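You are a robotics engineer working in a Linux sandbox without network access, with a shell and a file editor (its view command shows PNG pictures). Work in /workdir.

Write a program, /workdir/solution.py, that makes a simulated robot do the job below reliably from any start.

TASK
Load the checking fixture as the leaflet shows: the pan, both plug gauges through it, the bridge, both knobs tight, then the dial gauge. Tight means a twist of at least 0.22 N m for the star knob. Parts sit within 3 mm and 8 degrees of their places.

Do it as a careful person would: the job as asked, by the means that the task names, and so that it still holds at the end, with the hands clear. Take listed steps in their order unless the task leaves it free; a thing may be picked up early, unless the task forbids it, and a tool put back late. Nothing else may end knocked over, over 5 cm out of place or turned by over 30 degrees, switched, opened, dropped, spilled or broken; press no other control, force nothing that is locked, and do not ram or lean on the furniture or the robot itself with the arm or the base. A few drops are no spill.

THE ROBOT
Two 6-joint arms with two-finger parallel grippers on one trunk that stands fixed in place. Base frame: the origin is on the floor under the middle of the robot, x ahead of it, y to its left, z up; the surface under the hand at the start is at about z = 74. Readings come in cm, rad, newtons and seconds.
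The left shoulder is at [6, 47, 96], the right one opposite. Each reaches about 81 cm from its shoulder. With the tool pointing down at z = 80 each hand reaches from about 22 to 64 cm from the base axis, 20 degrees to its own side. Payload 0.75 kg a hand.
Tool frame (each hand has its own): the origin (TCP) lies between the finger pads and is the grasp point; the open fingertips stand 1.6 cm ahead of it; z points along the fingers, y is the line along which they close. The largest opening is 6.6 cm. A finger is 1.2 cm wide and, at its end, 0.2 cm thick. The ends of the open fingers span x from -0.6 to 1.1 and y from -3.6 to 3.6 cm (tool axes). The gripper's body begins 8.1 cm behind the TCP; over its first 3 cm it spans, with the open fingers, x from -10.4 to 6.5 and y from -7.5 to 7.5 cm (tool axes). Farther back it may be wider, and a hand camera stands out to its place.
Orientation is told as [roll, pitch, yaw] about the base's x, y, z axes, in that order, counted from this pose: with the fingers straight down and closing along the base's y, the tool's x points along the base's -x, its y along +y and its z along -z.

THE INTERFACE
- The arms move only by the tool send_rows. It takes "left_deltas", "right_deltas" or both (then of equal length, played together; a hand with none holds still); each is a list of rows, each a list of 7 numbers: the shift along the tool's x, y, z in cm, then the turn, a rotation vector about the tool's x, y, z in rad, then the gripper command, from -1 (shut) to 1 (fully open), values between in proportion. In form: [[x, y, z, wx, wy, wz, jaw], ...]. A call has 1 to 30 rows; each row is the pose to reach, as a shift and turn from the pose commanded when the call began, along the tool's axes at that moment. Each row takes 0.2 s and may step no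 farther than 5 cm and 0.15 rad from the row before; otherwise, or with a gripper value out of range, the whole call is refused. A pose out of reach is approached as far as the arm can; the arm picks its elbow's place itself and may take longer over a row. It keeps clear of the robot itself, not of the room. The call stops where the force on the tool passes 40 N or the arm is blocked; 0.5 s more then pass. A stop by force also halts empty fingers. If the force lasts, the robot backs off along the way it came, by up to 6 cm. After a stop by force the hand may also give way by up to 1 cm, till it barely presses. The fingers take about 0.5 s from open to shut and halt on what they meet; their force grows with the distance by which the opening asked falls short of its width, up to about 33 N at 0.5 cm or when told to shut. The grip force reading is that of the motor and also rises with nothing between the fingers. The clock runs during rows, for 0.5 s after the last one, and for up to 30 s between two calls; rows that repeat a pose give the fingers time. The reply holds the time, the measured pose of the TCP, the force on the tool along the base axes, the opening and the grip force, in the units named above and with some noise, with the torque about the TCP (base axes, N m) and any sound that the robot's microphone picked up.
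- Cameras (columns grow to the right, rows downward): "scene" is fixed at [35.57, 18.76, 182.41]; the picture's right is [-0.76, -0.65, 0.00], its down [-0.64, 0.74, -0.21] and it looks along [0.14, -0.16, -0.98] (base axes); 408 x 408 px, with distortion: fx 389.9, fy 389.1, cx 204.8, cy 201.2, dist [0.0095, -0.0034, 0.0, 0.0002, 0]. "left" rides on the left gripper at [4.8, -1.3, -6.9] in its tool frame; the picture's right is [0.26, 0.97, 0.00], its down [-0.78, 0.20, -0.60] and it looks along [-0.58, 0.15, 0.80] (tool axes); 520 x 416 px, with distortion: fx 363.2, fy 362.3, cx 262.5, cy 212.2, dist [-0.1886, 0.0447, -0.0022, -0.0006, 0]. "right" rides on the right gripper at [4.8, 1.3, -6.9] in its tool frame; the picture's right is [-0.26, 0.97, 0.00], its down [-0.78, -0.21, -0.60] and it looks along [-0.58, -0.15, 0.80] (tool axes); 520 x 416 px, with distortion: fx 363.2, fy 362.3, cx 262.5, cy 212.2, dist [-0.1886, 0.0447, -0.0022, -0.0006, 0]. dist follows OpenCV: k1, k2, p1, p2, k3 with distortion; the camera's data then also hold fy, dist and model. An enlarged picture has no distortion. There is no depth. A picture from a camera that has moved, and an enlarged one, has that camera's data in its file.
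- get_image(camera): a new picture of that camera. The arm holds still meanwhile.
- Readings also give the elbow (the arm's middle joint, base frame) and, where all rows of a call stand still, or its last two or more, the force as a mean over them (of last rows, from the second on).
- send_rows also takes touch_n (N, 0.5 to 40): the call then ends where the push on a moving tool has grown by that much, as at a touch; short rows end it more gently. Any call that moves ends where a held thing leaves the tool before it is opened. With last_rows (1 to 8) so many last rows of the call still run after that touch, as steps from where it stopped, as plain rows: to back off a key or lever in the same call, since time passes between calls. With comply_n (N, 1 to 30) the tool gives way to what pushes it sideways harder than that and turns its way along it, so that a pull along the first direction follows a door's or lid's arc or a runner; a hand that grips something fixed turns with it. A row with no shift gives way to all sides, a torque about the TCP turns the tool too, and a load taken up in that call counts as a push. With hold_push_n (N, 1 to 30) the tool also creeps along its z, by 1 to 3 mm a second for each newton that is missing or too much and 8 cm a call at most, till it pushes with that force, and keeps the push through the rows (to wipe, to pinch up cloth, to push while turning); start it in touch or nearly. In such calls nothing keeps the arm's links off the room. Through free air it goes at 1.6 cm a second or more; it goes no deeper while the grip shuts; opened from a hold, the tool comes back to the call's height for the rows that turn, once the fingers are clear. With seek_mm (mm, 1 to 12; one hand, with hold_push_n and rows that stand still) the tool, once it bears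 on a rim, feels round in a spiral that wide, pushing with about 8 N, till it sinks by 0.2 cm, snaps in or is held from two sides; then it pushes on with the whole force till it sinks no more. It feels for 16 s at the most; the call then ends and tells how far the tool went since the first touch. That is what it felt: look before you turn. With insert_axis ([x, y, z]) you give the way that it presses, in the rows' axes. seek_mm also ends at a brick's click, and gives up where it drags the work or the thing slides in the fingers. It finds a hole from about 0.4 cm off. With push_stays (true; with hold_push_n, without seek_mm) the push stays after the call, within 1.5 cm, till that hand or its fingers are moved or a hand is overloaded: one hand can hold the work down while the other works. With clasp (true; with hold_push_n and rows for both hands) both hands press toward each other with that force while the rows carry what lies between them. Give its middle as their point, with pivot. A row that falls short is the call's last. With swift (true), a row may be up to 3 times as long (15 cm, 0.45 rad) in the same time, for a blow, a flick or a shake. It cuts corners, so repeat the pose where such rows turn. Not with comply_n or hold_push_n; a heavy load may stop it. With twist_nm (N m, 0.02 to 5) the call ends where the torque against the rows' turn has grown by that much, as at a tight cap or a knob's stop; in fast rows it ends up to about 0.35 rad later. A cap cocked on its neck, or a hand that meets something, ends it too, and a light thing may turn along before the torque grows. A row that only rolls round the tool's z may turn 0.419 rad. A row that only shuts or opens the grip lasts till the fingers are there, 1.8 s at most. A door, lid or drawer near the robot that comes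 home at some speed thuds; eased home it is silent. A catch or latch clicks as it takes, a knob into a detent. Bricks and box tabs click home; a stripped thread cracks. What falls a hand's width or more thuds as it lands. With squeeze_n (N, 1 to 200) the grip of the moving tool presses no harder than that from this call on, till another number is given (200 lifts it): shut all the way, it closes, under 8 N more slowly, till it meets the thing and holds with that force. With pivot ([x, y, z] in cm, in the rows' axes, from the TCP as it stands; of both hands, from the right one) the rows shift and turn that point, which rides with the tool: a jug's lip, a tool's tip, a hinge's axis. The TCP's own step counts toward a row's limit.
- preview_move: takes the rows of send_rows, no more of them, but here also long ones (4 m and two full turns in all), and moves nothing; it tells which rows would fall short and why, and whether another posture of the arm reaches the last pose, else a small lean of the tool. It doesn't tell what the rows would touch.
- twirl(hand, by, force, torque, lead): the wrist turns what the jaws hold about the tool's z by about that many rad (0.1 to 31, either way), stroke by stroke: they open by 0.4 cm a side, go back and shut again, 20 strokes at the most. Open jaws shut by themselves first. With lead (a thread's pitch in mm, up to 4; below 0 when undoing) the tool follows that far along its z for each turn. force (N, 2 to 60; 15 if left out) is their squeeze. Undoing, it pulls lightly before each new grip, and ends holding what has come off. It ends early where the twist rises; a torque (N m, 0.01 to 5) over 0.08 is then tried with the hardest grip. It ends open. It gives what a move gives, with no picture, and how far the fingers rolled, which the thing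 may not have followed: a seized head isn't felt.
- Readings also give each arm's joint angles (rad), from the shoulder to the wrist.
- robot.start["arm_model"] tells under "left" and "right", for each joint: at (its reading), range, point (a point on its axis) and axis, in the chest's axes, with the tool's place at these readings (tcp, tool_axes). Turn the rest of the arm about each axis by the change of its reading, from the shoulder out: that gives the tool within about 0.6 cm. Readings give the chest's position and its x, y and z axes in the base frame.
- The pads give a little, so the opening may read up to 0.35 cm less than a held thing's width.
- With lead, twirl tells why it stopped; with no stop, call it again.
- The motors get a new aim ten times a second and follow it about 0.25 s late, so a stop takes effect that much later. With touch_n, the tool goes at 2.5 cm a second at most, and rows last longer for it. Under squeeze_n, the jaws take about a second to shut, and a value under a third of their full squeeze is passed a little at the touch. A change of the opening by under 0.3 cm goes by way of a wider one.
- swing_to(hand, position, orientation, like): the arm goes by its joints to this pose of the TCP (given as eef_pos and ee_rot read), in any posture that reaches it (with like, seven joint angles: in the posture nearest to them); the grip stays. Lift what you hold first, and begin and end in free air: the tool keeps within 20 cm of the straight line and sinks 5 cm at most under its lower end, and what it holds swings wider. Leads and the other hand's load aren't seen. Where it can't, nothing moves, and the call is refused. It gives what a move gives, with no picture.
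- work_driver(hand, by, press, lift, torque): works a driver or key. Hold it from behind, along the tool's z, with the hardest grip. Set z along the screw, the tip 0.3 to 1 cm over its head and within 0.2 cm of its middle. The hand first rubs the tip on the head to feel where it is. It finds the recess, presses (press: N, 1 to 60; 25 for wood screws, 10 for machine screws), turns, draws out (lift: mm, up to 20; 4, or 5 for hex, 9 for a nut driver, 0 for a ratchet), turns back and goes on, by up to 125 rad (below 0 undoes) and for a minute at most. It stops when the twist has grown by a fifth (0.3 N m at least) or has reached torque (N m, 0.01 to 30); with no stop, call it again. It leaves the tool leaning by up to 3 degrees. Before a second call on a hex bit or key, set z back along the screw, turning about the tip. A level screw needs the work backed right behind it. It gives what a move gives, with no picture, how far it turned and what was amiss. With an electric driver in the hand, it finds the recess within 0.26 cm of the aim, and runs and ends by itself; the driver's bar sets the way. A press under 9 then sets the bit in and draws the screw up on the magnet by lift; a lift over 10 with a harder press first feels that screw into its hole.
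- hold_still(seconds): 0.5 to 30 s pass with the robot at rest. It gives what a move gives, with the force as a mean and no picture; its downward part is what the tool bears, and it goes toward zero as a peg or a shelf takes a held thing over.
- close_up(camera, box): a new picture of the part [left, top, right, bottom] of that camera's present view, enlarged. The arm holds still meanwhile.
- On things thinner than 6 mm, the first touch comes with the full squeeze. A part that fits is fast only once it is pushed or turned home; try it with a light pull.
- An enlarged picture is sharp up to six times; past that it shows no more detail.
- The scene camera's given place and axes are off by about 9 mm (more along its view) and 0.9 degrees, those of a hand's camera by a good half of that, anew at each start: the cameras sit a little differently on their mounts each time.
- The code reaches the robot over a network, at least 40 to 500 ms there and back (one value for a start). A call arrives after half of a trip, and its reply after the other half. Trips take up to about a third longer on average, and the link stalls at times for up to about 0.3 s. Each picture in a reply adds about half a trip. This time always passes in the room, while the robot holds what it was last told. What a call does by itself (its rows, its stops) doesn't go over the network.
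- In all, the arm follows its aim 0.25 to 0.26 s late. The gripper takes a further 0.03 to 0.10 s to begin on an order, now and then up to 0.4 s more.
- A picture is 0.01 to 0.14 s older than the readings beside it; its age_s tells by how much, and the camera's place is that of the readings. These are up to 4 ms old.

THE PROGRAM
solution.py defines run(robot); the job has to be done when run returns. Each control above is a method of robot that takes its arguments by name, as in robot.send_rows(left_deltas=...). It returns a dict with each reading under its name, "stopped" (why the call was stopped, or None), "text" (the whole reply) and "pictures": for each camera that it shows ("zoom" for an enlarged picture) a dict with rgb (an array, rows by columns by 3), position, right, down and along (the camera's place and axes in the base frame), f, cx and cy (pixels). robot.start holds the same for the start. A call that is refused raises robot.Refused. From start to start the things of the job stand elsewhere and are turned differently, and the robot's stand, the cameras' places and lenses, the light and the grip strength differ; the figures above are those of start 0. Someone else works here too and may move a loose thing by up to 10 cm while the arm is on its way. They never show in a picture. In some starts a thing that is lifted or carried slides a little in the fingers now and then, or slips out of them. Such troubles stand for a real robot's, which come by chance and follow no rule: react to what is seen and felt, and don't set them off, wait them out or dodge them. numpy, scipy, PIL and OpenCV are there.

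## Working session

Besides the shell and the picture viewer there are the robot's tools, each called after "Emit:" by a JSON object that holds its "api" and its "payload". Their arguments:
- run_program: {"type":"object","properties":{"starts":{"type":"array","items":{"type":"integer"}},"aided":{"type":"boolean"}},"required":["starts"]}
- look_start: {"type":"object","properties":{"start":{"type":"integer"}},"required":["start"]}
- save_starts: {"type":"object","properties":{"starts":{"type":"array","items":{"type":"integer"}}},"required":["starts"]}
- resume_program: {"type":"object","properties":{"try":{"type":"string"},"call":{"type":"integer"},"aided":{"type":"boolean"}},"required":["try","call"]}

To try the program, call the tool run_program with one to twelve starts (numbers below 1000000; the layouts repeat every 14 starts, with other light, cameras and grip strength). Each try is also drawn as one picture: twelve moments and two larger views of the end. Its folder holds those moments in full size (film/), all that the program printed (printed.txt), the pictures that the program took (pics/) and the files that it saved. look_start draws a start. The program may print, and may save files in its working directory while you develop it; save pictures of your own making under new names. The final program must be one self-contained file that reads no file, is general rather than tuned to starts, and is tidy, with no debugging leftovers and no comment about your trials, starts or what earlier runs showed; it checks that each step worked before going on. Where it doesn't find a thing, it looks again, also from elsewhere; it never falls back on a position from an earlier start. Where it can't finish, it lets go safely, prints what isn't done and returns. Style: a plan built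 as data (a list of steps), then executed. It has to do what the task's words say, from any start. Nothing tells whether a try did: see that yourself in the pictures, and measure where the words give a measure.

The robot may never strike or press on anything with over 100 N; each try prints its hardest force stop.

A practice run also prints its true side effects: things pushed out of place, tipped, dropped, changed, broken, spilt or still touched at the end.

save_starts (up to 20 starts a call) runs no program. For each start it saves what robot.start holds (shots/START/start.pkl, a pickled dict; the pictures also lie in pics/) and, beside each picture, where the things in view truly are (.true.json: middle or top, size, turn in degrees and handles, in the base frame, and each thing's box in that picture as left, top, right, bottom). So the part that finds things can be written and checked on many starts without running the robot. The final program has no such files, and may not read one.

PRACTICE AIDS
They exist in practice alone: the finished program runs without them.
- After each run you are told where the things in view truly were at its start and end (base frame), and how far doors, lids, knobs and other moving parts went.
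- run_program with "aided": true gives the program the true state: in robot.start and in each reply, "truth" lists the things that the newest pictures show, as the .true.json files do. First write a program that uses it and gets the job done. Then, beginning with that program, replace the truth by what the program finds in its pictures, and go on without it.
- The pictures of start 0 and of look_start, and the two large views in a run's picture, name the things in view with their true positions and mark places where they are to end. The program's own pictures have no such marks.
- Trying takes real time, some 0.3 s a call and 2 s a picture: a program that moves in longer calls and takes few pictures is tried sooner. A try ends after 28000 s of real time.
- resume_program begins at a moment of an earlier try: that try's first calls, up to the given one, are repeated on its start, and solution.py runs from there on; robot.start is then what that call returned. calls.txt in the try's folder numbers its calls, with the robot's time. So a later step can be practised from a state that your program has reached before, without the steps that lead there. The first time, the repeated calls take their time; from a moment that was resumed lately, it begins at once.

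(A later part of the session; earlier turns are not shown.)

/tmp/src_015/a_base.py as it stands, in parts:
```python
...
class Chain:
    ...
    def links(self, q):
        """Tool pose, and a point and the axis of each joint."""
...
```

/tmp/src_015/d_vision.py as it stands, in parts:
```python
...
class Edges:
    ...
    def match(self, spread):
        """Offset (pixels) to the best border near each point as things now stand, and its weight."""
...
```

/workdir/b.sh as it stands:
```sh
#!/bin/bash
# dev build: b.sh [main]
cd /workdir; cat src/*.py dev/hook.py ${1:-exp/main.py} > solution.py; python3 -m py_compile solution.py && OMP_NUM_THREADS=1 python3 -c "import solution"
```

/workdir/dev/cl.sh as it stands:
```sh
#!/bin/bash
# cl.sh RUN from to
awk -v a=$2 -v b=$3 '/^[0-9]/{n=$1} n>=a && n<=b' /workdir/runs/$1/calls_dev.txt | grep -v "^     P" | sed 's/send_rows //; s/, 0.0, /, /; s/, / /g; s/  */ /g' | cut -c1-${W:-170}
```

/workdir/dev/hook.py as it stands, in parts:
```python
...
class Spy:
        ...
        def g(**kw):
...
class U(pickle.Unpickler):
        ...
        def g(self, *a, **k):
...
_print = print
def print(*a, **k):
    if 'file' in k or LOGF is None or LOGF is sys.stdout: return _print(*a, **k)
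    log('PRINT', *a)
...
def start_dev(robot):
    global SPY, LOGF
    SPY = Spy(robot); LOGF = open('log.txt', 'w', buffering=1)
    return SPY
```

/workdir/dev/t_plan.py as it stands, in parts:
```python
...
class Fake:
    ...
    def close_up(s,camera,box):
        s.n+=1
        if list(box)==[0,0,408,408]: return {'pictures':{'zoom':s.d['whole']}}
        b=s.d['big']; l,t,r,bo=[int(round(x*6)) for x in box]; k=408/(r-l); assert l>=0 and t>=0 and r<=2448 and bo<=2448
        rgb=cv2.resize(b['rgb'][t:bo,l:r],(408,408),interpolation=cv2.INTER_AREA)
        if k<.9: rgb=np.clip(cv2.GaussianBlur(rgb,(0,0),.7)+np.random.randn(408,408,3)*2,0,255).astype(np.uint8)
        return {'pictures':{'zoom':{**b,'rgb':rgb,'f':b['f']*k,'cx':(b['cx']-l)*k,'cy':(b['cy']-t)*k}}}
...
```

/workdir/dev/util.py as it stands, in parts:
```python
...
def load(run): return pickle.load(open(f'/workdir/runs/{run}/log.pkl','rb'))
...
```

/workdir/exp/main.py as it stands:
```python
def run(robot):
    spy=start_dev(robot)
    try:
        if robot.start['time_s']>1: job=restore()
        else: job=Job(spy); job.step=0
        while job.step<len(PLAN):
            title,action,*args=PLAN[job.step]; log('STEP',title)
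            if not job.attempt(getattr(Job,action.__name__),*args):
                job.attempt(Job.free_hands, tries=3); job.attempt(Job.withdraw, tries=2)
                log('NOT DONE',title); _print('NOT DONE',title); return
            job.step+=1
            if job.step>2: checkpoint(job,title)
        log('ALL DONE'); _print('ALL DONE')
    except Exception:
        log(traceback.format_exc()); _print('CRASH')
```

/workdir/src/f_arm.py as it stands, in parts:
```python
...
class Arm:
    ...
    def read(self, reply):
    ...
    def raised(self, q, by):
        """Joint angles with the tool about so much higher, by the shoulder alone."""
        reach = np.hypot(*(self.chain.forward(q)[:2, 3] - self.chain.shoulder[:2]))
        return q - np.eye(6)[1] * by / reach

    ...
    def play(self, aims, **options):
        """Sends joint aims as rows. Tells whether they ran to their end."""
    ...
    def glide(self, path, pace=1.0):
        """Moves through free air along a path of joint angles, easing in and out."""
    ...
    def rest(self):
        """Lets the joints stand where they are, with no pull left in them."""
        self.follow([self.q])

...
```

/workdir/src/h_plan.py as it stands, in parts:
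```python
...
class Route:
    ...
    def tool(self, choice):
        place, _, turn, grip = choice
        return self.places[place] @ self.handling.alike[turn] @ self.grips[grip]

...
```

```bash
cd /workdir && W=230 dev/cl.sh 019_start211 529 550; cat dev/st.py dev/off.py dev/t7.py; python3 dev/st.py 1 1 runs/019_start211/dbg/0529_locate.jpg runs/019_start211/dbg/0555_wayleft.jpg
```

```text
530 903.4 left n2 p[33.72 -3.88 109.28] F[0.8 -0.2 0.7] T[-0.02 -0.04 -0.03] w6.61 g0.1 q[1.134 0.346 1.141 -0.22 0.997 1.517]
 moved [0. 0. 0. 0. 0. 0.] miss [ 0. -0.02 -0.2 0.09 0.03 -0. ] lag [-0.01 1.38 -0.14 0.11 0.24 -0.16]
531 910.0 left n29 p[15.54 67.42 101.57] F[4.4 5.1 1.2] T[0.18 -0.03 0.02] w6.61 g0.1 q[-1.094 -0.435 2.145 -0.044 1.428 0.044]
 moved [-127.33 -44.38 56.91 9.65 25.13 -84.01] miss [-0.42 -0.36 0.62 0.41 -0.45 -0.38] lag [-0.19 0.91 0.33 0.02 -0.39 -0.27]
532 916.8 right n30 p[52.07 -11.28 88.16] F[-2.3 -2.1 0.8] T[0.1 -0.06 -0.03] w5.63 g0.0 q[0.642 0.876 0.78 0.051 1.408 -1.806]
533 919.4 right n10 p[51.93 -11.14 88.32] F[2.1 2.3 2.8] T[-0.06 0.18 -0.01] w5.63 g0.0 q[0.654 0.88 0.766 0.023 1.422 -2.695]
 moved [ 3.24 2.1 -4.24 -8.15 4.24 -247.26] miss [-0.01 0.38 -0.37 0.02 -0.17 0.03] lag [-0.12 0.66 0.59 -0.04 -0.3 0.18]
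534 922.0 right n10 p[51.87 -11.18 84.7] F[-6.6 -4.9 1.0] T[0.0 -0.03 0.0] w5.63 g0.0 q[0.654 0.937 0.777 0.023 1.386 -2.702]
 moved [ 0. 3.51 0. 0.01 -1.35 -0.05] miss [-0. -0.24 0.62 0.01 -0.72 -0.33] lag [ 0.04 0.36 0.94 -0.21 -0.5 -0.16]
535 923.0 right n2 p[51.87 -11.18 84.7] F[-1.1 -1.0 -0.6] T[0.07 -0.18 -0.04] w5.63 g0.1 q[0.654 0.937 0.777 0.023 1.388 -2.702]
 moved [0. 0. 0. 0. 0. 0.] miss [ 0.01 0.01 -0.03 -0.04 0.08 0. ] lag [ 0.05 1.74 0.79 -0.16 -0.22 -0.05]
536 924.0 right n2 p[51.8 -11.23 84.47] F[-6.4 -5.5 1.2] T[0.06 -0.01 -0.02] w5.63 g0.0 q[0.654 0.942 0.777 0.023 1.388 -2.695]
 urged [ 0. 0.28 0. 0. -0.01 0.34] went [0. 0.23 0.01 0.01 0.05 0.37] lag [ 0.05 0.36 0.81 -0.15 -0.18 -0.02]
537 925.0 right n2 p[51.75 -11.25 84.27] F[5.1 3.9 -0.8] T[0.04 -0.13 -0.01] w5.63 g0.2 q[0.654 0.942 0.782 0.023 1.384 -2.695]
 moved [0. 0. 0. 0. 0. 0.] miss [ 0.01 0.04 0.3 0.02 -0.24 0. ] lag [ 0.05 1.77 1.09 -0.14 -0.47 -0.05]
538 926.7 right n2 p[51.7 -11.22 84.27] F[12.2 9.6 1.7] T[-0.2 0.15 -0.02] w3.29 g23.3 q[0.656 0.937 0.791 0.024 1.377 -2.695]
539 930.5 right n15 p[51.89 -11.08 85.11] F[-9.7 -6.3 -0.9] T[0.01 -0.11 -0.03] w3.29 g23.0 q[0.656 0.935 0.766 0.024 1.396 2.536]
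540 931.5 right n2 p[51.85 -11.12 85.13] F[-7.5 -4.8 -2.1] T[0.07 -0.2 -0.01] w3.29 g23.3 q[0.656 0.935 0.766 0.024 1.4 2.539]
 moved [0. 0. 0. 0. 0. 0.] miss [-0.01 -0.01 -0.02 -0.01 0.22 0.19] lag [ 0.05 1.76 1.01 -0.15 -0.2 0.13]
541 932.7 right n2 p[51.92 -11.06 85.15] F[6.8 5.6 0.1] T[-0.18 0.12 -0.04] w5.6 g0.2 q[0.656 0.935 0.764 0.024 1.396 2.539]
542 936.1 right n14 p[52.09 -10.94 85.5] F[7.6 6.9 1.8] T[-0.1 0.17 0.0] w5.6 g0.0 q[0.656 0.935 0.756 0.023 1.398 -2.693]
543 937.1 right n2 p[52.0 -11.03 85.09] F[-1.2 -0.5 2.1] T[0.09 -0.02 0.0] w5.6 g0.1 q[0.656 0.941 0.757 0.023 1.398 -2.698]
 urged [ 0. 0.66 0. -0.16 0.61 -0.1 ] went [-0.01 0.35 0.09 -0. 0.03 -0.3 ] lag [ 0.03 0.13 1.11 0.07 -0.81 -0.13]
544 938.1 right n2 p[52.0 -11.05 85.05] F[1.0 0.9 2.2] T[-0.02 0.06 0.0] w5.6 g0.1 q[0.656 0.942 0.757 0.023 1.398 -2.698]
 urged [ 0. 0.42 0. -0.13 0.41 0.19] went [-0.01 0.04 -0. -0. 0. -0. ] lag [ 0.04 0.06 1.01 0.03 -0.64 -0.07]
545 939.1 right n2 p[51.83 -11.17 84.53] F[-13.6 -9.9 -0.1] T[0.13 -0.15 -0.02] w5.6 g0.0 q[0.656 0.953 0.754 0.023 1.408 -2.698]
 urged [ 0. 0.54 0. -0.09 0.4 0.17] went [ 0.01 0.62 -0.21 -0.01 0.54 -0.02] lag [ 0.06 0.51 0.8 -0.03 -0.09 -0.08]
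546 940.2 right n2 p[51.92 -11.1 84.53] F[10.0 7.1 0.3] T[-0.13 0.15 0.04] w5.6 g0.2 q[0.656 0.955 0.75 0.023 1.403 -2.698]
 moved [0. 0. 0. 0. 0. 0.] miss [ 0. 0.1 -0.18 -0.01 -0.23 -0. ] lag [ 0.05 1.87 0.83 -0.16 -0.48 0.1 ]
547 941.6 right n2 p[51.87 -11.12 84.55] F[-2.5 -2.5 -2.0] T[0.11 -0.17 -0.02] w0.0 g17.9 q[0.656 0.953 0.75 0.023 1.407 -2.698]
548 943.0 right n2 p[51.94 -11.07 84.57] F[10.7 7.7 0.2] T[-0.15 0.13 0.0] w5.6 g0.0 q[0.656 0.953 0.75 0.023 1.403 -2.698]
549 945.2 right n8 p[51.97 -11.09 88.69] F[4.7 4.0 -3.3] T[0.06 -0.21 -0.01] w5.6 g0.0 q[0.656 0.887 0.742 0.021 1.445 -2.698]
 moved [ 0. -3.98 0. -0. 2.01 -0.01] miss [ 0. 0.16 -0.51 -0.12 0.37 0.02] lag [ 0.05 3.29 0.37 -0.19 -0.03 0.08]
550 947.0 right n6 p[52.65 -13.29 93.82] F[13.1 9.4 1.5] T[-0.13 0.09 0.0] w6.58 g0.1 q[0.6 0.674 0.977 0.073 1.274 -2.642]
 moved [ -3.43 -12.05 13.52 3.5 -10.45 3.22] miss [ 0.29 -0.13 0. -0.47 0.69 0.01] lag [ 0.49 2.96 0.14 -0.72 0.22 0.14]
import sys,cv2,numpy as np
# st.py cols scale files...
cols=int(sys.argv[1]); sc=float(sys.argv[2]); ims=[cv2.imread(f) for f in sys.argv[3:]]
h=max(i.shape[0] for i in ims); w=max(i.shape[1] for i in ims); rows=-(-len(ims)//cols)
M=np.zeros((rows*h,cols*w,3),np.uint8)
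for k,(i,f) in enumerate(zip(ims,sys.argv[3:])):
    cv2.putText(i,f.replace('dbg/','').replace('start','')[-28:-4],(4,18),0,.6,(0,255,255),1,cv2.LINE_AA)
    M[k//cols*h:k//cols*h+i.shape[0],k%cols*w:k%cols*w+i.shape[1]]=i
cv2.imwrite('/workdir/dev/t.png',cv2.resize(M,None,fx=sc,fy=sc,interpolation=cv2.INTER_AREA))
import sys; sys.path.insert(0,'/workdir/dev')
from util import *

for f in sorted(glob.glob('/workdir/src/*.py'))+['/workdir/dev/hook.py']: exec(compile(open(f).read(),f,'exec'))
_src=open('/workdir/dev/shapefit.py').read()
exec(_src[_src.index('from scipy.spatial import cKD'):].replace('def overlay','def overlay2'))
class _S: n=0; t=0
SPY=_S(); LOGF=sys.stdout
def ld(p): return U(open('/workdir/runs/'+p,'rb')).load()
from off import *
import json
def pic(run,n):
    p=json.load(open(f'/workdir/runs/{run}/pics/{n}.json')); p['rgb']=cv2.imread(f'/workdir/runs/{run}/pics/{n}.png')[:,:,::-1].copy(); return p
if __name__=='__main__':
  for d in sorted(glob.glob('/workdir/runs/015_*')):
    run=os.path.basename(d); ns=[os.path.basename(f)[:-4] for f in sorted(glob.glob(d+'/pics/*zoom.png'))]
    s=pic(run,'000_scene'); tint=tint_of(s); p=pic(run,ns[1]); t0=time.time()
    v=View(p['rgb'],p['f'],(p['cx']-.5,p['cy']-.5),Body(parent=Body(None,camera_pose(s))),tint)
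    sc,t=search(FIXTURE,[v],[],v.size/2,(0,0,2)); rs=[register(v,t@k,3.0) for k in spins(2)]
    b=max(rs,key=lambda r:r[0]); r2=register(v,b[1].pose,1e-3)
    print(run,round(sc,2),[round(r[0],2) for r in rs],tw(b[1].pose),'|',round(r2[0],2),tw(inv(v.camera.pose)@r2[2]),round(time.time()-t0,1))
```

View /workdir/dev/t.png

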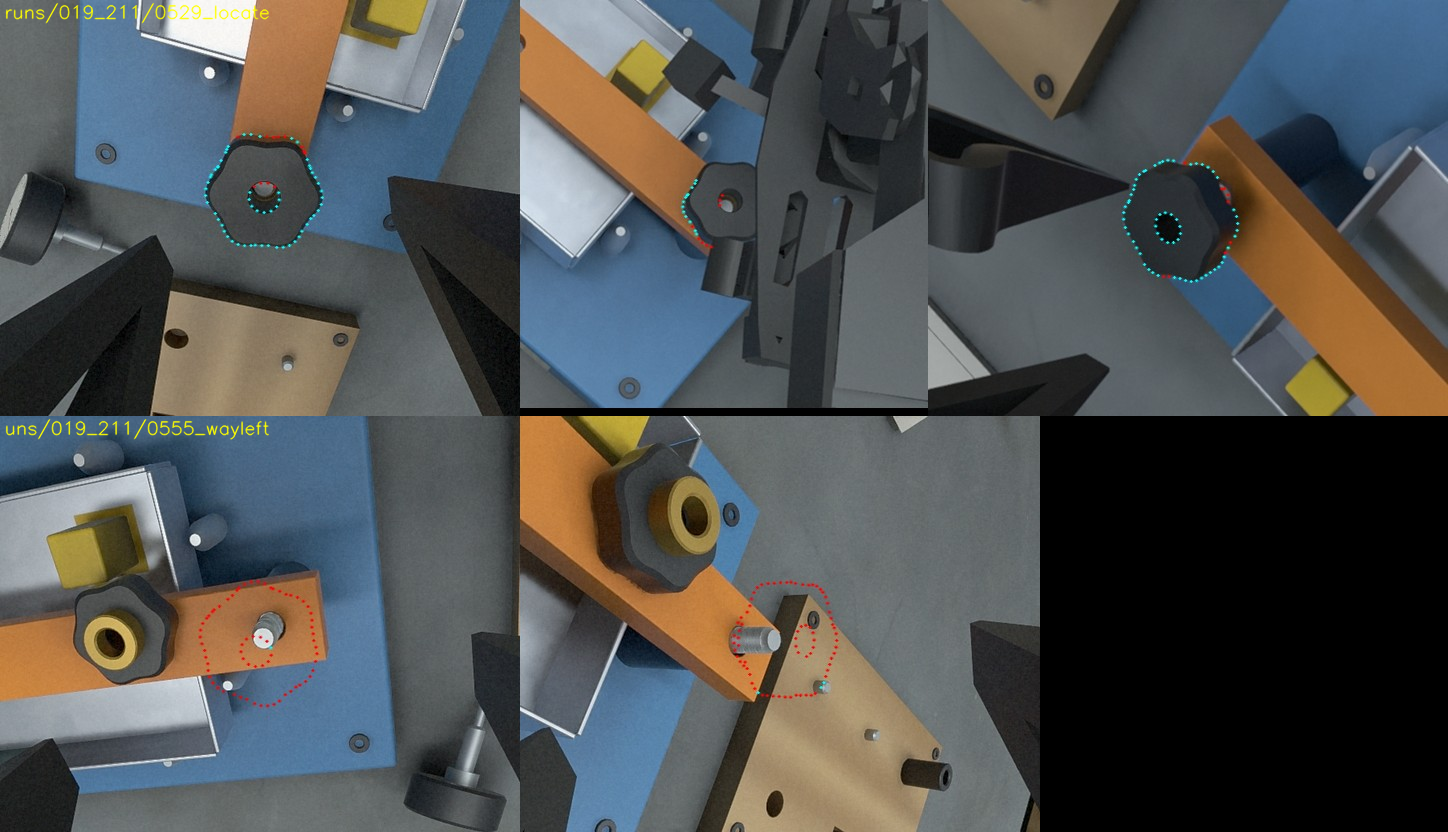

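```bash
cd /workdir && cat > dev/t11.py <<'E'
import re,glob,sys,numpy as np
for d in sorted(glob.glob('/workdir/runs/'+sys.argv[1]+'_*')):
    try: L=[l for l in open(d+'/calls_dev.txt') if l[0].isdigit()]
    except: continue
    rows=[]
    for l in L:
        m=re.match(r'(\d+) (\S+) (\S+) (\S+) n(\d+) p(\[.*?\]) F(\[.*?\]) T(\[.*?\]) w(\S+) g(\S+) q(\[.*?\])',l)
        rows.append((int(m[1]),m[4],eval(m[6]),eval(m[7]),float(m[9]),float(m[10]),eval(m[11])))
    out='';last=0
    for a,b in zip(rows,rows[1:]):
        if a[1]==b[1] and 2.9<a[4]<3.5 and 2.9<b[4]<3.5 and abs(a[6][-1]-b[6][-1])>1.2 and np.linalg.norm(np.subtract(a[2],b[2])[:2])<1.5 and a[2][2]<87:
            if b[0]-last>25: out+=f'\n     {b[0]}{b[1][0]}:'
            last=b[0]
            out+=f' {10*(b[2][2]-a[2][2]):.0f}'
    print(d[-12:],out)
E
python3 dev/t11.py '01[5-9]'
```

```text
/015_start18 
s/015_start2 
     434l: -2 -3 -3 -3 -3 -3 -3 -3 -3 -3 -3 -3 -3 -3 -3 -3 -3 -3
     662r: -1 -0 -1 -0 0 0 0 0 1 -0
     761l: -2
/015_start21 
     495l: 1 1 0 -0 0 0 -1
     636r: -1 -0 -0 -1 -1 -0 -1 -0 -0 -0
     732l: -0
/015_start29 
/015_start31 
     393l: 9 9 8 9 9 9 8 9 8 8 9 9 9 9 9 8 6
     583r: -0 -1 -1 -1 -1 -0 -0 -0 0 -0
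     663l: 5
/015_start33 
     485l: -4 -3 -4 -4 -4 -4 -5 -4 -4 -4 -4 -4 -4 -4 -4 -4 -4 -4
     684r: -1 -0 -0 -1 -1 -1 -0 -1 -0 0
     771l: -6
/015_start34 
     381l: -1 -3 -2 -1 -2 -0 0
     495r: -0 0 0 0 0 0 1 0 0 0
     615l: 0
/015_start36 
     394l: 1 -1 -0 -1 0 0 1
     542r: -1 -1 -0 -0 0 -0 0 1 1
     748l: 0
/015_start38 
     475l: 1 -0 0 -0 -0 1 1
     603r: -0 -0 -1 0 -1 -0 0 -0 -0
     724l: 0
/015_start40 
/015_start42 
     406l: -1 -5 3
     473l: 2 1 -0
     592r: -1 -1 -1 -1 -0 -1 -1 -1 -0 2 0 -0 -0 1 -1 0 0 0 0 -0 1 -1
s/015_start5 
     468l: -5 -6 -5 -5 -5 -5 -5 -5 -5 -6 -6 -5 -6 -6 -5 -6 -6
     648r: 1 -1 -1 -1 -1 -0 -0 -0 0 -1 -1 0
     750l: -6
016_start100 
016_start101 
016_start102 
016_start103 
016_start104 
016_start105 
016_start106 
016_start107 
016_start108 
/016_start29 
/016_start33 
/016_start40 
017_start102 
     449l: -3 -1 -0 0 0 -0 -1
     568r: -1 -1 -1 -1 -1 -1 -0 0 -1
     668l: 0
017_start105 
     625l: 1 1 -2 0 -1 1 1
     783r: -0 -0 -0 -0 -1 -0 -0 -1 0 -0 -0
/017_start18 
/017_start40 
     400l: -0 1 -1 1 0 0 1
     516r: -1 -1 -0 1 0 -0 0 -1 0
     610l: 0
018_start112 
018_start113 
     411l: 0 1 -1 -2 0 1 1 0
     561r: 1 -0 -0 -0 -1 -1 -1
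018_start114 
018_start115 
     555l: 8 9 9 9 9 9 9 10 9 9 10 9 9 9 9 9 7
     767r: -0 -0 -0 -0 0 -0 -0 0 0 0
     861l: 8
018_start118 
     440l: 0 1 0 -0 1 0 1
     653r: -1 -0 -1 -1 -1 -1 -1 -0 -1 -0
     746l: 0
018_start120 
018_start121 
018_start122 
     557l: -0 -0 -0 -1 -1 -1 -0
     656r: 0 0 -0 -0 -0 -0 0 0 0
     741l: -0
018_start123 
     451r: -1 -1 2 -2 -1 -1 1
     566r: -0 -1 -0 -1 -1 -1 -0 0 -0 0
     667r: -0
018_start125 
     407l: 1 0 -2 -0 0 -0 -0 1
     585r: 9 8 8 9 8 8 8 8 8 8 9 9 9 8 10 8 8 9 9 9 10 10 9 9 5
     788l: -0
019_start200 
     380l: 0 0 -1 1 1 0 -1
     500r: -1 -1 -1 -1 -1 -1 -1 -1 -0
     592l: 0
019_start201 
     527l: -5 -4 -4 -4 -4 -4 -4 -4 -4 -4 -4 -4 -4 -4 -4 -4 -4 -4
     740r: -1 -1 -1 -1 -0 -1 -0 -0 -0
     826l: -5
019_start202 
     392l: 1 -2 0 -0 -0 -0 1
     509r: 0 -0 -1 -1 0 -1 0 -0 -0
     594l: -0
019_start203 
     495l: -0 0 0 1 0 -1 0
     649r: -0 0 0 -0 0 -1 -1 -0 -1 0 0
019_start204 
     374l: -1 0 -3 -0 -1 -2 -2
     482r: -0 -0 -0 -0 -1 -1 -0 -1 -0
     566l: 0
019_start205 
     341l: -0 0 -0 -1 0 -0 1
     452r: -0 -1 -1 -1 -0 0 1 0 -0 0
     552l: -0
019_start206 
     438l: 0 -1 -0 -1 0 -2 1
     551r: 0 -0 -0 -0 0 -0 -1 -0 0
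     643l: -1
019_start207 
019_start208 
     378l: 0 -2 -1 -1 -0 1 -1
     500r: -1 0 -1 -0 1 0 -0 0 -0 0
     606l: 0
019_start209 
     410l: -0 -2 -2 -0 0 -2 -0
     520r: 7 6 6 6 6 6 6 6 6 6 7 6 6 7 7 7 7 6 7 7 6 7 6 7 7 7 6 7
     759l: 0
019_start210 
     403l: -0 1 1 1 1 0 -0
     517r: -2 -0 -1 -1 -1 -1 -0 -0 -0 -1 1 -0 -0 -1 -0 0 -0 1 0 1 1 0 1
019_start211 
     423l: 0 -1 -0 -0 -1 0 1
     539r: 8
```

```bash
cd /workdir && W=200 dev/cl.sh 019_start207 80 100; sed -n 20,60p runs/019_start207/log.txt | cut -c1-330
```

```text
81 179.3 right n9 p[29.65 15.26 76.79] F[0.0 0.7 3.2] T[-0.24 0.12 0.04] w2.04 g0.2 q[1.157 1.059 0.908 0.276 0.674 2.616]
 moved [ 0. 2.55 0. 1.6 -2.68 -1.92] miss [-0.03 -0.25 0.35 0.5 -0.4 -0.2 ] lag [-0.05 0.29 0.63 0.07 -0.21 0.15]
82 181.7 right n8 p[29.68 15.07 75.63] F[-0.6 -1.1 2.1] T[-0.21 0.08 0.07] w2.04 g0.2 q[1.157 1.08 0.906 0.271 0.663 2.613]
 moved [ 0. 0.96 0. 0.18 -0.89 -0.55] miss [ 0.01 0.19 -0.13 -0.48 0.27 0.35] lag [-0.04 0.53 0.43 -0.52 0.15 0.55]
83 182.8 right n2 p[29.65 15.01 75.42] F[5.0 9.9 -2.4] T[-0.22 0.13 0.04] w2.04 g0.1 q[1.157 1.08 0.913 0.271 0.653 2.611]
 moved [0. 0. 0. 0. 0. 0.] miss [ 0.03 0.02 0.43 0.02 -0.55 -0.11] lag [-0.01 1.64 0.88 0.06 -0.38 0.13]
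84 183.9 right n2 p[29.53 15.2 75.56] F[2.5 4.5 -0.8] T[-0.23 0.06 0.06] w2.04 g0.0 q[1.157 1.079 0.915 0.288 0.648 2.59]
 urged [ 0. 0.12 0. 0.63 -0.6 -0.46] went [ 0. -0.07 0.07 0.99 -0.31 -1.18] lag [-0.01 1.44 0.87 0.14 -0.03 -0.43]
85 185.1 right n2 p[29.54 15.21 75.58] F[-2.4 -4.4 -1.3] T[0.05 -0.03 -0.02] w2.04 g0.0 q[1.157 1.079 0.913 0.288 0.648 2.59]
 moved [0. 0. 0. 0. 0. 0.] miss [-0.01 0.02 -0.07 -0. 0.01 0.01] lag [-0.02 1.66 0.72 0.05 -0.26 0.16]
86 186.4 right n2 p[29.62 15.14 75.62] F[-3.6 -8.2 0.3] T[0.33 -0.09 -0.05] w0.14 g33.4 q[1.155 1.079 0.909 0.284 0.658 2.585]
87 188.8 right n8 p[29.54 14.8 78.7] F[3.1 7.9 -8.4] T[0.18 0.22 -0.04] w0.14 g32.9 q[1.157 1.019 0.909 0.244 0.737 2.63]
 moved [ 0. -4.58 0. -1.75 4.56 2.23] miss [ 0.1 1.18 0.03 -0.54 -0.04 0.34] lag [ 0.08 3.95 0.78 -0.04 -0.22 0.27]
88 189.9 right n2 p[29.51 14.71 78.72] F[1.2 2.9 -3.5] T[0.06 0.23 0.01] w0.14 g32.4 q[1.157 1.019 0.911 0.25 0.742 2.628]
 moved [0. 0. 0. 0. 0. 0.] miss [-0.08 -0.08 0.08 0.32 0.29 -0.13] lag [-0.02 1.84 0.85 0.15 0.02 0.17]
91 194.8 right n30 p[29.64 14.81 79.32] F[-0.8 -3.2 -4.2] T[0.15 0.19 -0.01] w0.14 g33.3 q[1.155 1.012 0.902 0.248 0.754 2.639]
 moved [ -21.39 -22.61 31.59 -51.23 -0.04 -262.76] miss [ 21.3 22.27 -32.09 51.13 0.72 263.39] lag [-0. 1.86 0.84 0.09 -0.04 0.2 ]
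92 195.9 right n2 p[29.63 14.8 79.29] F[-0.7 -4.0 -1.6] T[0.06 0.29 0.0] w0.14 g32.9 q[1.155 1.012 0.902 0.248 0.754 2.641]
 moved [0. 0. 0. 0. 0. 0.] miss [ 0.01 0.02 0.01 -0.02 0.01 0.11] lag [ 0. 1.87 0.85 0.07 -0.03 0.31]
93 198.3 right n6 p[29.59 14.85 79.58] F[-1.7 -4.1 -2.8] T[0.2 0.19 -0.02] w0.14 g32.5 q[1.155 1.011 0.897 0.251 0.761 2.648]
 moved [ 0. -5.17 0. 0. 0. 0. ] miss [-0.01 5.04 -0.28 0.19 0.42 0.42] lag [ 0. 1.87 0.85 0.07 -0.03 0.29]
94 199.4 right n2 p[29.55 14.81 79.5] F[1.4 3.6 -2.3] T[-0.07 0.3 0.03] w0.14 g33.0 q[1.155 1.011 0.899 0.251 0.761 2.648]
 moved [0. 0. 0. 0. 0. 0.] miss [ 0.02 0.01 0.11 0. -0. -0. ] lag [ 0.02 1.88 0.96 0.08 -0.03 0.29]
95 201.5 right n6 p[29.38 14.49 79.1] F[-1.5 -2.9 -2.1] T[0.02 0.28 0.01] w0.14 g33.0 q[1.155 1.009 0.913 0.253 0.761 2.656]
 moved [ 0. -5.17 0. 0. 0. 0. ] miss [0. 5.06 0.81 0.11 0.01 0.46] lag [ 0.01 1.87 0.94 0.08 -0.03 0.29]
96 202.6 right n2 p[29.37 14.48 79.07] F[-1.3 -3.7 -1.8] T[0.0 0.31 0.02] w0.14 g33.4 q[1.155 1.009 0.913 0.253 0.761 2.656]
 moved [0. 0. 0. 0. 0. 0.] miss [ 0. 0.02 0.01 0. -0. -0. ] lag [ 0.02 1.89 0.95 0.08 -0.03 0.29]
97 204.9 right n6 p[29.46 14.45 79.22] F[-1.4 -2.5 -2.1] T[0.12 0.22 0.0] w0.14 g33.3 q[1.154 1.007 0.915 0.255 0.764 2.665]
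 moved [ 0. -5.2 0. 0. 0. 0. ] miss [-0.11 5.03 0.05 0.11 0.13 0.51] lag [ 0.02 1.88 0.95 0.08 -0.03 0.29]
98 206.1 right n2 p[29.45 14.44 79.19] F[-0.9 -3.6 -1.6] T[0.11 0.24 -0.05] w0.14 g33.5 q[1.154 1.007 0.915 0.255 0.764 2.665]
 moved [0. 0. 0. 0. 0. 0.] miss [ 0. 0.02 0.01 -0.01 0.01 0. ] lag [ 0.02 1.9 0.96 0.07 -0.02 0.29]
99 208.3 right n6 p[29.38 14.45 79.39] F[-1.9 -3.4 -2.2] T[0.13 0.26 -0.04] w0.14 g33.5 q[1.154 1.004 0.911 0.255 0.773 2.679]
 moved [ 0. -5.2 0. 0. 0. 0. ] miss [ 0.03 5.08 -0.21 0.01 0.51 0.8 ] lag [ 0.02 1.9 0.96 0.07 -0.02 0.29]
100 209.7 right n2 p[29.37 14.44 79.35] F[-1.0 -3.4 -2.8] T[0.11 0.26 -0.05] w0.14 g32.7 q[1.154 1.005 0.911 0.255 0.773 2.679]
 moved [0. 0. 0. 0. 0. 0.] miss [ 0. 0.04 -0. 0. -0. -0. ] lag [ 0.03 1.94 0.95 0.07 -0.03 0.29]
[69 148s] route square 1.0 r@s0(64,-22) lean20 a20 o1.8 c0.1 > r@0(54,-24) lean20 a20 o1.2 c0.9
[69 148s] route bridge 0.2 r@s0(43,-2) lean0 a0 o1.2 c0.2 > r@0(52,-19) lean0 a0 o1.8 c0.0
[69 148s] route star k 0.1 r@s0(48,-52) lean9 a10 o1.8 c0.1 > r@0(52,-9) lean10 a10 o1.8 c0.0
[69 148s] route star k 0.2 r@s0(41,-32) lean9 a10 o1.8 c0.1 > r@0(52,-9) lean10 a10 o1.8 c0.0
[69 148s] route star k 0.0 r@s0(41,-32) lean1 a0 o1.8 c0.0 > r@0(52,-30) lean0 a0 o1.8 c0.0
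[69 148s] route dial g 0.0 r@s0(48,-42) lean37 a10 o1.8 c0.0 > r@0(52,-19) lean10 a10 o1.8 c0.0
[69 148s] route pan 3.4 l@s0(38,22) lean0 a0 o1.8 c0.0 > l@5(41,21) lean0 a0 o1.8 c0.0 > r@5(43,11) lean32 a32 o1.8 c1.1 > r@0(47,-17) lean32 a32 o1.8 c1.0
[70 157s] CHECKPOINT get all parts within reach
[70 157s] STEP seat the pan
[70 157s] route pan 3.0 r@s0(29,17) lean32 a32 o1.8 c1.3 > r@0(51,-12) lean32 a32 o1.2 c1.7
[76 168s] inspect right pan [36.87 17.03 75.4 ] tilt 0.0 moved [-0.03 -0.1  -0.  ] low -0.00 score 0.46
[76 168s] route pan 3.0 r@s0(29,17) lean32 a32 o1.8 c1.3 > r@0(51,-12) lean32 a32 o1.2 c1.7
[85 185s] settle 3 [-1.02  0.24 -1.51]
[90 190s] gauge S pan [36.72 16.74 78.27] tilt 1.6 score 0.53 change [-0.29  0.71 -0.1 ]mm [1.   0.92 0.27]deg
[90 190s] picked pan width 0.14 of 0.2
[90 190s] route pan 1.1 r@0(51,-12) lean32 a32 o1.2 c1.1
[91 195s]   ! send_rows stopped in row 6 (right hand): the arm was blocked; the commanded pose is now the measured one []
[91 195s] PRINT Trying again: the right arm was stopped on its way
[92 196s] route pan 1.1 r@0(51,-12) lean32 a32 o1.2 c1.1
[93 198s]   ! send_rows stopped in row 6 (right hand): the arm was blocked; the commanded pose is now the measured one []
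[93 198s] PRINT Trying again: the right arm was stopped on its way
[94 199s] route pan 1.1 r@0(51,-12) lean32 a32 o1.2 c1.1
[95 202s]   ! send_rows stopped in row 6 (right hand): the arm was blocked; the commanded pose is now the measured one []
[95 202s] PRINT Trying again: the right arm was stopped on its way
[96 203s] route pan 1.1 r@0(51,-12) lean32 a32 o1.2 c1.1
[97 205s]   ! send_rows stopped in row 6 (right hand): the arm was blocked; the commanded pose is now the measured one []
[97 205s] PRINT Trying again: the right arm was stopped on its way
[98 206s] route pan 1.1 r@0(51,-12) lean32 a32 o1.2 c1.1
[99 208s]   ! send_rows stopped in row 6 (right hand): the arm was blocked; the commanded pose is now the measured one []
[99 208s] PRINT Trying again: the right arm was stopped on its way
[100 210s] route pan 1.1 r@0(51,-12) lean32 a32 o1.2 c1.1
[101 212s]   ! send_rows stopped in row 6 (right hand): the force on the tool passed its limit at 40 N (the readings are from after the stop); the commanded pose is now the measured one []
[101 212s] PRINT Trying again: the right arm was stopped on its way
[102 213s] route pan 1.1 r@0(51,-12) lean32 a32 o1.2 c1.1
[105 218s]   ! send_rows stopped in row 6 (right hand): the arm was blocked; the commanded pose is now the measured one []
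[105 218s] PRINT Trying again: the right arm was stopped on its way
[106 220s] route pan 1.1 r@0(51,-12) lean32 a32 o1.2 c1.1
[107 222s]   ! send_rows stopped in row 6 (right hand): the arm was blocked; the commanded pose is now the measured one []
[107 222s] PRINT Trying again: the right arm was stopped on its way
[108 223s] route pan 1.1 r@0(51,-12) lean32 a32 o1.2 c1.1
[109 225s]   ! send_rows stopped in row 6 (right hand): the arm was blocked; the commanded pose is now the measured one []
```

```bash
cd /workdir && ls runs/019_start207/dbg | head -12; cat > exp/lift.py <<'E'
def run(robot):
    spy=start_dev(robot); cell=U(open('/workdir/runs/019_start207/dbg/0090_gauge_grip.pkl','rb')).load()[0]; arm=cell.arms[1]
    arm.read(robot.start)
    def show(tag):
        r=spy.last; F=np.array(r['right_wrist_force']); T=np.array(r['right_wrist_torque']); tool,pts,ax=arm.chain.links(arm.reading)
        tau=(np.cross(tool[:3,3]-pts,F)/100*ax).sum(1)+ax@T
        _print(tag,'q',np.degrees(arm.q),'lag',np.degrees(arm.reading-arm.aim),'F',F,'tau',tau,arm.stop[:50])
    show('start')
    for i in range(9):
        arm.opening=0
        a=arm.aim-np.radians([0,0.8,0,0,0,0])
        ok=arm.play([a,a,a,a]); show(i)
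        if not ok: break
    spy.get_image(camera='scene')
    spy.close_up(camera='scene',box=[150,80,350,280])
    spy.get_image(camera='left')
E
./b.sh exp/lift.py
```

```text
0076_inspect.jpg
0076_inspect.pkl
0080_check_unmoved.pkl
0090_gauge.jpg
0090_gauge_grip.pkl
ck_0069.pkl
ck_0070.pkl
```

Emit:
{"api": "resume_program", "payload": {"try": "019_start207", "call": 88, "aided": true}}

```text
start 207: the program ran to its end; ended at 205 s after 12 calls; force stops 0; side effects: cf pan is still touched; picture: runs/021_start207/film.png
truly, at the start (base frame, cm): cover pan middle [37.3, 15.4, 75.4], turned -4.0 degrees; round plug gauge middle [38.9, -21.0, 76.2], turned 65.0 degrees; square plug gauge middle [64.2, -23.7, 76.2], turned 2.0 degrees; clamp bridge middle [42.7, -3.5, 74.6], turned 9.0 degrees; dial gauge middle [45.7, -43.7, 76.1], turned -91.0 degrees; star knob middle [48.2, -53.6, 76.6], turned 90.0 degrees; star knob middle [41.2, -33.4, 75.0], turned -148.0 degrees
truly, at the end (base frame, cm): cover pan middle [37.6, 16.1, 84.4], turned -3.0 degrees; round plug gauge middle [38.9, -21.0, 76.2], turned 65.0 degrees; square plug gauge middle [64.2, -23.7, 76.2], turned 2.0 degrees; clamp bridge middle [42.7, -3.5, 74.6], turned 9.0 degrees; dial gauge middle [45.7, -43.7, 76.1], turned -91.0 degrees; star knob middle [48.2, -53.6, 76.6], turned 90.0 degrees; star knob middle [41.2, -33.4, 75.0], turned -148.0 degrees
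start q [ 66.22  58.25  52.08  16.67  41.94 149.14] lag [-0.02  1.85  0.84  0.16  0.    0.17] F [ 0.9  2.6 -4.8] tau [ 0.02  2.69  1.02  0.13 -0.05  0.14] 
0 q [ 66.21  58.24  52.11  16.57  41.86 149.26] lag [-0.02  2.64  0.87  0.05 -0.08  0.29] F [ 2.2  5.1 -4.7] tau [-0.15  2.36  0.42  0.17 -0.34  0.15] 
1 q [ 66.19  58.2   52.08  16.68  42.07 149.26] lag [-0.05  3.4   0.84  0.16  0.13  0.29] F [ 1.2  2.9 -7.3] tau [-0.07  4.28  1.85  0.    0.1   0.1 ] 
2 q [ 66.2   57.81  52.11  16.88  42.13 149.15] lag [-0.04  3.81  0.87  0.36  0.2   0.18] F [ 5.8 11.5 -7.9] tau [-0.88  3.38 -0.28  0.12 -1.26  0.21] 
3 q [ 66.19  57.07  52.1   16.77  42.35 149.17] lag [-0.05  3.87  0.86  0.26  0.42  0.2 ] F [ 5.  10.7 -8.2] tau [-0.59  3.83  0.17  0.08 -1.05  0.19] 
4 q [ 66.15  56.08  52.35  16.74  41.86 149.15] lag [-0.09  3.68  1.11  0.22 -0.07  0.18] F [ 5.2 10.4 -9.8] tau [-0.7   5.03  0.9   0.02 -0.85  0.15] 
5 q [ 66.15  55.44  52.24  16.68  42.25 149.16] lag [-0.09  3.84  1.    0.16  0.32  0.19] F [ 1.   1.8 -9. ] tau [-0.22  5.62  2.84 -0.01  0.42  0.15] 
6 q [ 66.16  54.59  52.22  16.97  42.25 149.09] lag [-0.08  3.79  0.98  0.45  0.31  0.12] F [ 3.   7.7 -8.4] tau [-0.    4.82  1.44  0.16 -0.27  0.18] 
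7 q [ 66.17  53.87  52.12  16.58  42.26 149.09] lag [-0.07  3.87  0.89  0.06  0.33  0.12] F [ 1.9  3.9 -8.6] tau [-0.29  5.27  2.32  0.01  0.15  0.18] 
8 q [ 66.16  53.3   51.92  16.48  42.39 149.56] lag [-0.08  4.1   0.68 -0.04  0.46  0.59] F [ 1.3  3.  -8.3] tau [-0.08  5.25  2.53  0.03  0.36  0.15]
```

```bash
cd /workdir && W=200 dev/cl.sh 019_start207 100 150 | grep -v "moved \[0. 0. 0" ; cat > exp/lift.py <<'E'
def run(robot):
    spy=start_dev(robot); cell=U(open('/workdir/runs/019_start207/dbg/0090_gauge_grip.pkl','rb')).load()[0]; arm=cell.arms[1]
    arm.read(robot.start)
    def show(tag):
        r=spy.last; F=np.array(r['right_wrist_force']); T=np.array(r['right_wrist_torque']); tool,pts,ax=arm.chain.links(arm.reading)
        tau=(np.cross(tool[:3,3]-pts,F)/100*ax).sum(1)+ax@T
        _print(tag,r['time_s'],'q',np.degrees(arm.q),'lag',np.degrees(arm.reading-arm.aim),'F',F,'tau',tau,arm.stop[:90])
    show('start'); q0=arm.q
    for pace in (1.0,0.5,0.25):
        try: arm.glide([arm.raised(arm.q,6.0)],pace)
        except Trouble: pass
        show(pace)
        try: arm.glide([q0],0.3)
        except Trouble: pass
        arm.rest(); show('back')
E
./b.sh exp/lift.py
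```

```text
100 209.7 right n2 p[29.37 14.44 79.35] F[-1.0 -3.4 -2.8] T[0.11 0.26 -0.05] w0.14 g32.7 q[1.154 1.005 0.911 0.255 0.773 2.679]
101 212.1 right n6 p[29.35 14.46 79.47] F[2.3 3.5 -2.1] T[0.04 0.26 -0.01] w0.14 g32.7 q[1.154 1.004 0.911 0.257 0.775 2.686]
 moved [ 0. -5.2 0. 0. 0. 0. ] miss [-0. 5.11 -0.03 0.11 0.12 0.39] lag [ 0.02 1.93 0.95 0.07 -0.03 0.29]
102 213.2 right n2 p[29.34 14.44 79.42] F[1.3 1.6 -2.3] T[0.02 0.3 -0.02] w0.14 g32.7 q[1.154 1.004 0.911 0.257 0.775 2.686]
103 215.3 right n6 p[29.26 14.4 79.72] F[7.2 16.6 -16.2] T[0.11 0.3 -0.04] w0.14 g32.6 q[1.154 0.998 0.909 0.255 0.785 2.693]
 moved [ 0. -5.2 0. 0. 0. 0. ] miss [ 0.03 4.9 -0.08 -0.09 0.59 0.42] lag [ 0.06 8.23 0.9 -0.02 0.56 0.7 ]
104 216.3 swing_to right n0 p[29.33 14.48 79.83] F[0.1 0.7 -4.7] T[-0.24 0.37 0.08] w0.14 g33.2 q[1.154 0.998 0.909 0.257 0.782 2.688]
105 218.5 right n30 p[29.53 14.67 80.41] F[1.6 1.6 -3.6] T[0.11 0.2 -0.01] w0.14 g33.2 q[1.152 0.993 0.901 0.257 0.784 2.691]
 moved [ -21.24 -21.43 31.71 -51.64 -2.34 -266.21] miss [ 21.14 21.17 -32.15 51.65 2.43 266.38] lag [ 0.05 2.23 0.91 -0. 0.44 0.62]
106 219.6 right n2 p[29.52 14.65 80.37] F[0.1 0.5 -3.2] T[0.13 0.19 -0.04] w0.14 g33.3 q[1.152 0.993 0.901 0.257 0.784 2.691]
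107 222.0 right n6 p[29.47 14.62 80.63] F[0.7 0.9 -2.4] T[0.09 0.27 -0.01] w0.14 g33.3 q[1.152 0.991 0.897 0.257 0.794 2.704]
 moved [ 0. -5.18 0. 0. 0. 0. ] miss [ 0. 5.02 -0.23 -0.02 0.6 0.72] lag [ 0.05 2.24 0.93 -0.01 0.46 0.62]
108 223.1 right n2 p[29.45 14.6 80.59] F[0.5 0.4 -2.1] T[0.07 0.23 -0.04] w0.14 g33.6 q[1.152 0.991 0.897 0.257 0.794 2.704]
109 225.3 right n6 p[29.46 14.65 80.87] F[-0.4 0.2 -1.7] T[0.03 0.19 -0.01] w0.14 g32.9 q[1.152 0.991 0.888 0.251 0.808 2.717]
 moved [ 0. -5.19 0. 0. 0. 0. ] miss [ 0.02 5.16 -0.58 -0.29 0.76 0.78] lag [ 0.06 2.26 0.95 -0.01 0.47 0.62]
110 226.5 right n2 p[29.44 14.65 80.83] F[-0.5 -1.0 -1.8] T[0.01 0.22 0.06] w0.14 g32.7 q[1.152 0.991 0.888 0.253 0.808 2.717]
111 229.0 right n6 p[29.4 14.82 81.42] F[2.7 3.8 -2.2] T[0.01 0.29 0.03] w0.14 g33.4 q[1.152 0.988 0.876 0.258 0.822 2.723]
 moved [ 0. -5.19 0. 0. 0. 0. ] miss [-0.02 4.99 -0.71 0.31 0.79 0.37] lag [0.06 2.28 0.96 0.06 0.46 0.61]
112 230.1 right n2 p[29.4 14.8 81.38] F[-0.2 -2.0 -2.5] T[0.18 0.22 -0.01] w0.14 g32.4 q[1.152 0.988 0.876 0.258 0.822 2.726]
113 232.5 right n6 p[29.46 15.07 82.08] F[1.0 3.9 -3.6] T[0.09 0.24 -0.02] w0.14 g33.4 q[1.152 0.986 0.859 0.258 0.833 2.735]
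 moved [ 0. -5.18 0. 0. 0. 0. ] miss [ 0.01 5.05 -0.98 0. 0.62 0.51] lag [0.05 2.31 0.97 0.05 0.48 0.73]
114 233.7 right n2 p[29.44 15.05 82.03] F[0.1 0.4 -2.1] T[0.09 0.24 -0.04] w0.14 g32.8 q[1.152 0.986 0.86 0.258 0.834 2.735]
115 235.8 right n5 p[29.41 15.05 82.25] F[0.9 1.8 -3.0] T[0.08 0.31 0.03] w0.14 g32.9 q[1.152 0.984 0.857 0.26 0.84 2.744]
 moved [ 0. -5.16 0. 0. 0. 0. ] miss [-0.01 5.02 -0.16 0.08 0.35 0.5 ] lag [0.05 2.31 1.01 0.06 0.52 0.75]
116 236.9 right n2 p[29.4 15.03 82.21] F[-0.1 0.6 -2.7] T[0.1 0.28 -0.02] w0.14 g33.0 q[1.152 0.984 0.857 0.26 0.84 2.744]
117 238.8 right n5 p[29.48 15.38 83.07] F[6.6 16.0 -15.5] T[0.21 0.19 -0.06] w0.14 g32.7 q[1.154 0.986 0.827 0.257 0.862 2.754]
 moved [ 0. -5.16 0. 0. 0. 0. ] miss [ 0.04 5.25 -1.74 -0.18 1.24 0.57] lag [ 0.1 9.23 -0.71 -0.12 1.78 1.32]
118 239.8 swing_to right n0 p[29.63 15.48 83.22] F[-2.0 -6.2 -5.8] T[-0.11 0.32 0.0] w0.14 g33.2 q[1.152 0.984 0.826 0.253 0.855 2.754]
119 241.7 right n30 p[29.72 15.45 82.96] F[1.7 2.3 -2.1] T[0.05 0.31 -0.01] w0.14 g33.0 q[1.152 0.983 0.84 0.253 0.836 2.752]
 moved [ -21.18 -20.65 36.44 -51.42 -6.54 -269.98] miss [ 21.15 20.56 -35.64 51.41 5.44 269.88] lag [ 0.09 2.61 0.48 -0.09 1.08 1.2 ]
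120 242.8 right n2 p[29.71 15.45 82.93] F[-1.4 -4.8 -3.1] T[0.11 0.22 -0.04] w0.14 g32.9 q[1.152 0.983 0.84 0.251 0.836 2.752]
121 244.8 right n5 p[29.83 15.77 83.96] F[10.8 24.6 -14.6] T[-0.14 0.27 0.02] w0.14 g32.7 q[1.15 0.983 0.808 0.255 0.86 2.756]
 moved [ 0. -5.12 0. 0. 0. 0. ] miss [-0.1 5.12 -1.82 0.23 1.39 0.2 ] lag [ 0.01 9.66 -1.32 0.07 2.47 1.42]
122 245.8 swing_to right n0 p[29.99 15.84 83.85] F[6.0 11.1 -5.0] T[-0.2 0.4 0.06] w0.14 g32.8 q[1.15 0.981 0.82 0.257 0.84 2.74]
123 247.6 right n30 p[30.07 15.82 83.66] F[-0.1 -0.7 -3.1] T[0.13 0.28 -0.03] w0.14 g33.1 q[1.15 0.979 0.831 0.258 0.822 2.728]
 moved [ -21.02 -20.45 36.8 -51.63 -5.66 -269.17] miss [ 20.99 20.35 -36.11 51.68 4.67 268.49] lag [ 0.03 2.64 -0.07 0.02 1.35 1.38]
124 248.7 right n2 p[30.06 15.81 83.62] F[-1.5 -1.3 -2.1] T[0.09 0.23 -0.02] w0.14 g32.5 q[1.15 0.979 0.833 0.258 0.822 2.728]
125 250.8 right n5 p[29.97 15.84 83.78] F[-1.6 -3.8 -2.4] T[0.21 0.17 -0.04] w0.14 g32.6 q[1.15 0.979 0.827 0.257 0.831 2.74]
 moved [ 0. -5.09 0. 0. 0. 0. ] miss [ 0.06 5.08 -0.35 -0.03 0.52 0.7 ] lag [ 0.03 2.63 -0. 0.03 1.33 1.38]
126 252.0 right n2 p[29.96 15.83 83.74] F[-1.3 -2.3 -2.8] T[0.16 0.24 -0.02] w0.14 g32.9 q[1.15 0.979 0.827 0.257 0.833 2.74]
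127 254.2 right n5 p[29.92 15.94 84.13] F[-2.3 -4.6 -2.2] T[0.23 0.2 -0.06] w0.14 g32.9 q[1.152 0.979 0.815 0.253 0.843 2.758]
 moved [ 0. -5.09 0. 0. 0. 0. ] miss [ 0.1 5.06 -0.68 -0.25 0.6 1.02] lag [ 0.03 2.65 -0.01 0.02 1.37 1.38]
128 255.3 right n2 p[29.91 15.94 84.1] F[-2.4 -5.3 -2.5] T[0.23 0.23 -0.05] w0.14 g33.3 q[1.152 0.979 0.815 0.253 0.843 2.758]
129 257.8 right n5 p[30.06 16.13 85.02] F[1.1 2.3 -1.4] T[0.09 0.26 -0.01] w0.14 g32.4 q[1.152 0.977 0.789 0.246 0.866 2.773]
 moved [ 0. -5.08 0. 0. 0. 0. ] miss [-0.03 4.97 -1.5 -0.4 1.3 0.89] lag [ 0.04 2.66 -0. 0.04 1.37 1.39]
130 258.9 right n2 p[30.04 16.12 84.97] F[1.1 1.8 -2.5] T[0.08 0.26 0.03] w0.14 g33.1 q[1.152 0.977 0.789 0.246 0.866 2.773]
131 259.9 swing_to right n0 p[30.11 16.24 85.05] F[3.4 6.4 -3.8] T[-0.22 0.43 0.02] w0.14 g33.0 q[1.152 0.977 0.791 0.248 0.855 2.759]
132 261.9 right n30 p[34.46 12.61 82.63] F[0.0 3.3 -1.6] T[-0.25 0.36 0.09] w0.14 g33.4 q[1.072 0.976 0.855 0.234 0.862 2.651]
 moved [-128.27 -80.65 76.74 -16.56 34.36 -155.93] miss [123.7 80.55 -73.12 15.75 -33.97 149.73] lag [0.05 2.66 0. 0.04 1.37 1.39]
133 263.0 right n2 p[34.38 12.63 82.62] F[0.6 0.8 -1.2] T[-0.21 0.35 0.07] w0.14 g33.4 q[1.073 0.976 0.855 0.234 0.862 2.651]
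134 263.9 swing_to right n0 p[34.52 12.77 82.67] F[4.5 6.9 -2.8] T[-0.13 0.46 -0.02] w0.14 g33.2 q[1.073 0.976 0.857 0.232 0.85 2.639]
135 266.0 right n30 p[39.25 7.68 79.97] F[-6.2 -6.4 -2.9] T[-0.23 0.34 0.08] w0.14 g33.3 q[0.972 0.972 0.93 0.223 0.867 2.498]
 moved [-123.77 -80.54 73.02 -15.66 34.66 -149.05] miss [117.95 80.38 -68.81 15.12 -33.68 140.95] lag [0.1 2.63 0. 0.06 1.38 1.39]
```

Emit:
{"api": "resume_program", "payload": {"try": "019_start207", "call": 88, "aided": true}}

```text
start 207: the program ran to its end; ended at 206 s after 9 calls; force stops 0; side effects: cf pan is still touched; picture: runs/022_start207/film.png
truly, at the start (base frame, cm): cover pan middle [37.3, 15.4, 75.4], turned -4.0 degrees; round plug gauge middle [38.9, -21.0, 76.2], turned 65.0 degrees; square plug gauge middle [64.2, -23.7, 76.2], turned 2.0 degrees; clamp bridge middle [42.7, -3.5, 74.6], turned 9.0 degrees; dial gauge middle [45.7, -43.7, 76.1], turned -91.0 degrees; star knob middle [48.2, -53.6, 76.6], turned 90.0 degrees; star knob middle [41.2, -33.4, 75.0], turned -148.0 degrees
truly, at the end (base frame, cm): cover pan middle [37.1, 15.0, 77.3], turned -3.0 degrees; round plug gauge middle [38.9, -21.0, 76.2], turned 65.0 degrees; square plug gauge middle [64.2, -23.7, 76.2], turned 2.0 degrees; clamp bridge middle [42.7, -3.5, 74.6], turned 9.0 degrees; dial gauge middle [45.7, -43.7, 76.1], turned -91.0 degrees; star knob middle [48.2, -53.6, 76.6], turned 90.0 degrees; star knob middle [41.2, -33.4, 75.0], turned -148.0 degrees
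start 189.9 q [ 66.22  58.25  52.08  16.67  41.94 149.14] lag [-0.02  1.85  0.84  0.16  0.    0.17] F [ 0.9  2.6 -4.8] tau [ 0.02  2.69  1.02  0.13 -0.05  0.14] 
1.0 192.0 q [ 66.13  58.04  51.78  16.45  42.33 149.89] lag [-0.    1.86  0.84  0.09 -0.04  0.2 ] F [-0.7 -3.3 -2. ] tau [-0.38  1.89  1.67  0.05  0.76  0.14] stopped in row 6 (right hand): the arm was blocked; the commanded pose is now the measured
back 194.4 q [ 66.29  59.67  52.03  16.78  42.58 149.4 ] lag [0.03 2.14 0.81 0.02 0.22 0.26] F [-0.3 -1.  -3.2] tau [-0.08  2.27  1.45  0.14  0.44  0.14] 
0.5 196.8 q [ 66.25  59.54  52.3   16.86  42.53 149.68] lag [0.03 2.14 0.81 0.06 0.22 0.27] F [ 1.2  3.1 -2.4] tau [-0.06  1.09  0.07  0.26 -0.23  0.18] stopped in row 8 (right hand): the arm was blocked; the commanded pose is now the measured
back 199.8 q [ 66.24  59.49  52.53  16.85  42.14 149.08] lag [0.04 2.41 1.1  0.2  0.55 0.22] F [-6.  -9.9 -2.5] tau [1.35 3.72 4.15 0.24 2.24 0.12] 
0.25 202.8 q [ 66.26  55.39  52.39  16.73  42.13 149.49] lag [0.06 4.93 0.93 0.06 0.45 0.63] F [ 4.  10.  -7.1] tau [-0.14  3.49  0.2   0.16 -0.88  0.18] 
back 206.2 q [ 66.2   59.3   51.53  16.48  42.06 149.16] lag [ 0.05  3.    0.56 -0.    0.7   0.55] F [-1.3 -3.7 -4.2] tau [-0.09  3.67  2.85  0.08  1.25  0.19]
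```

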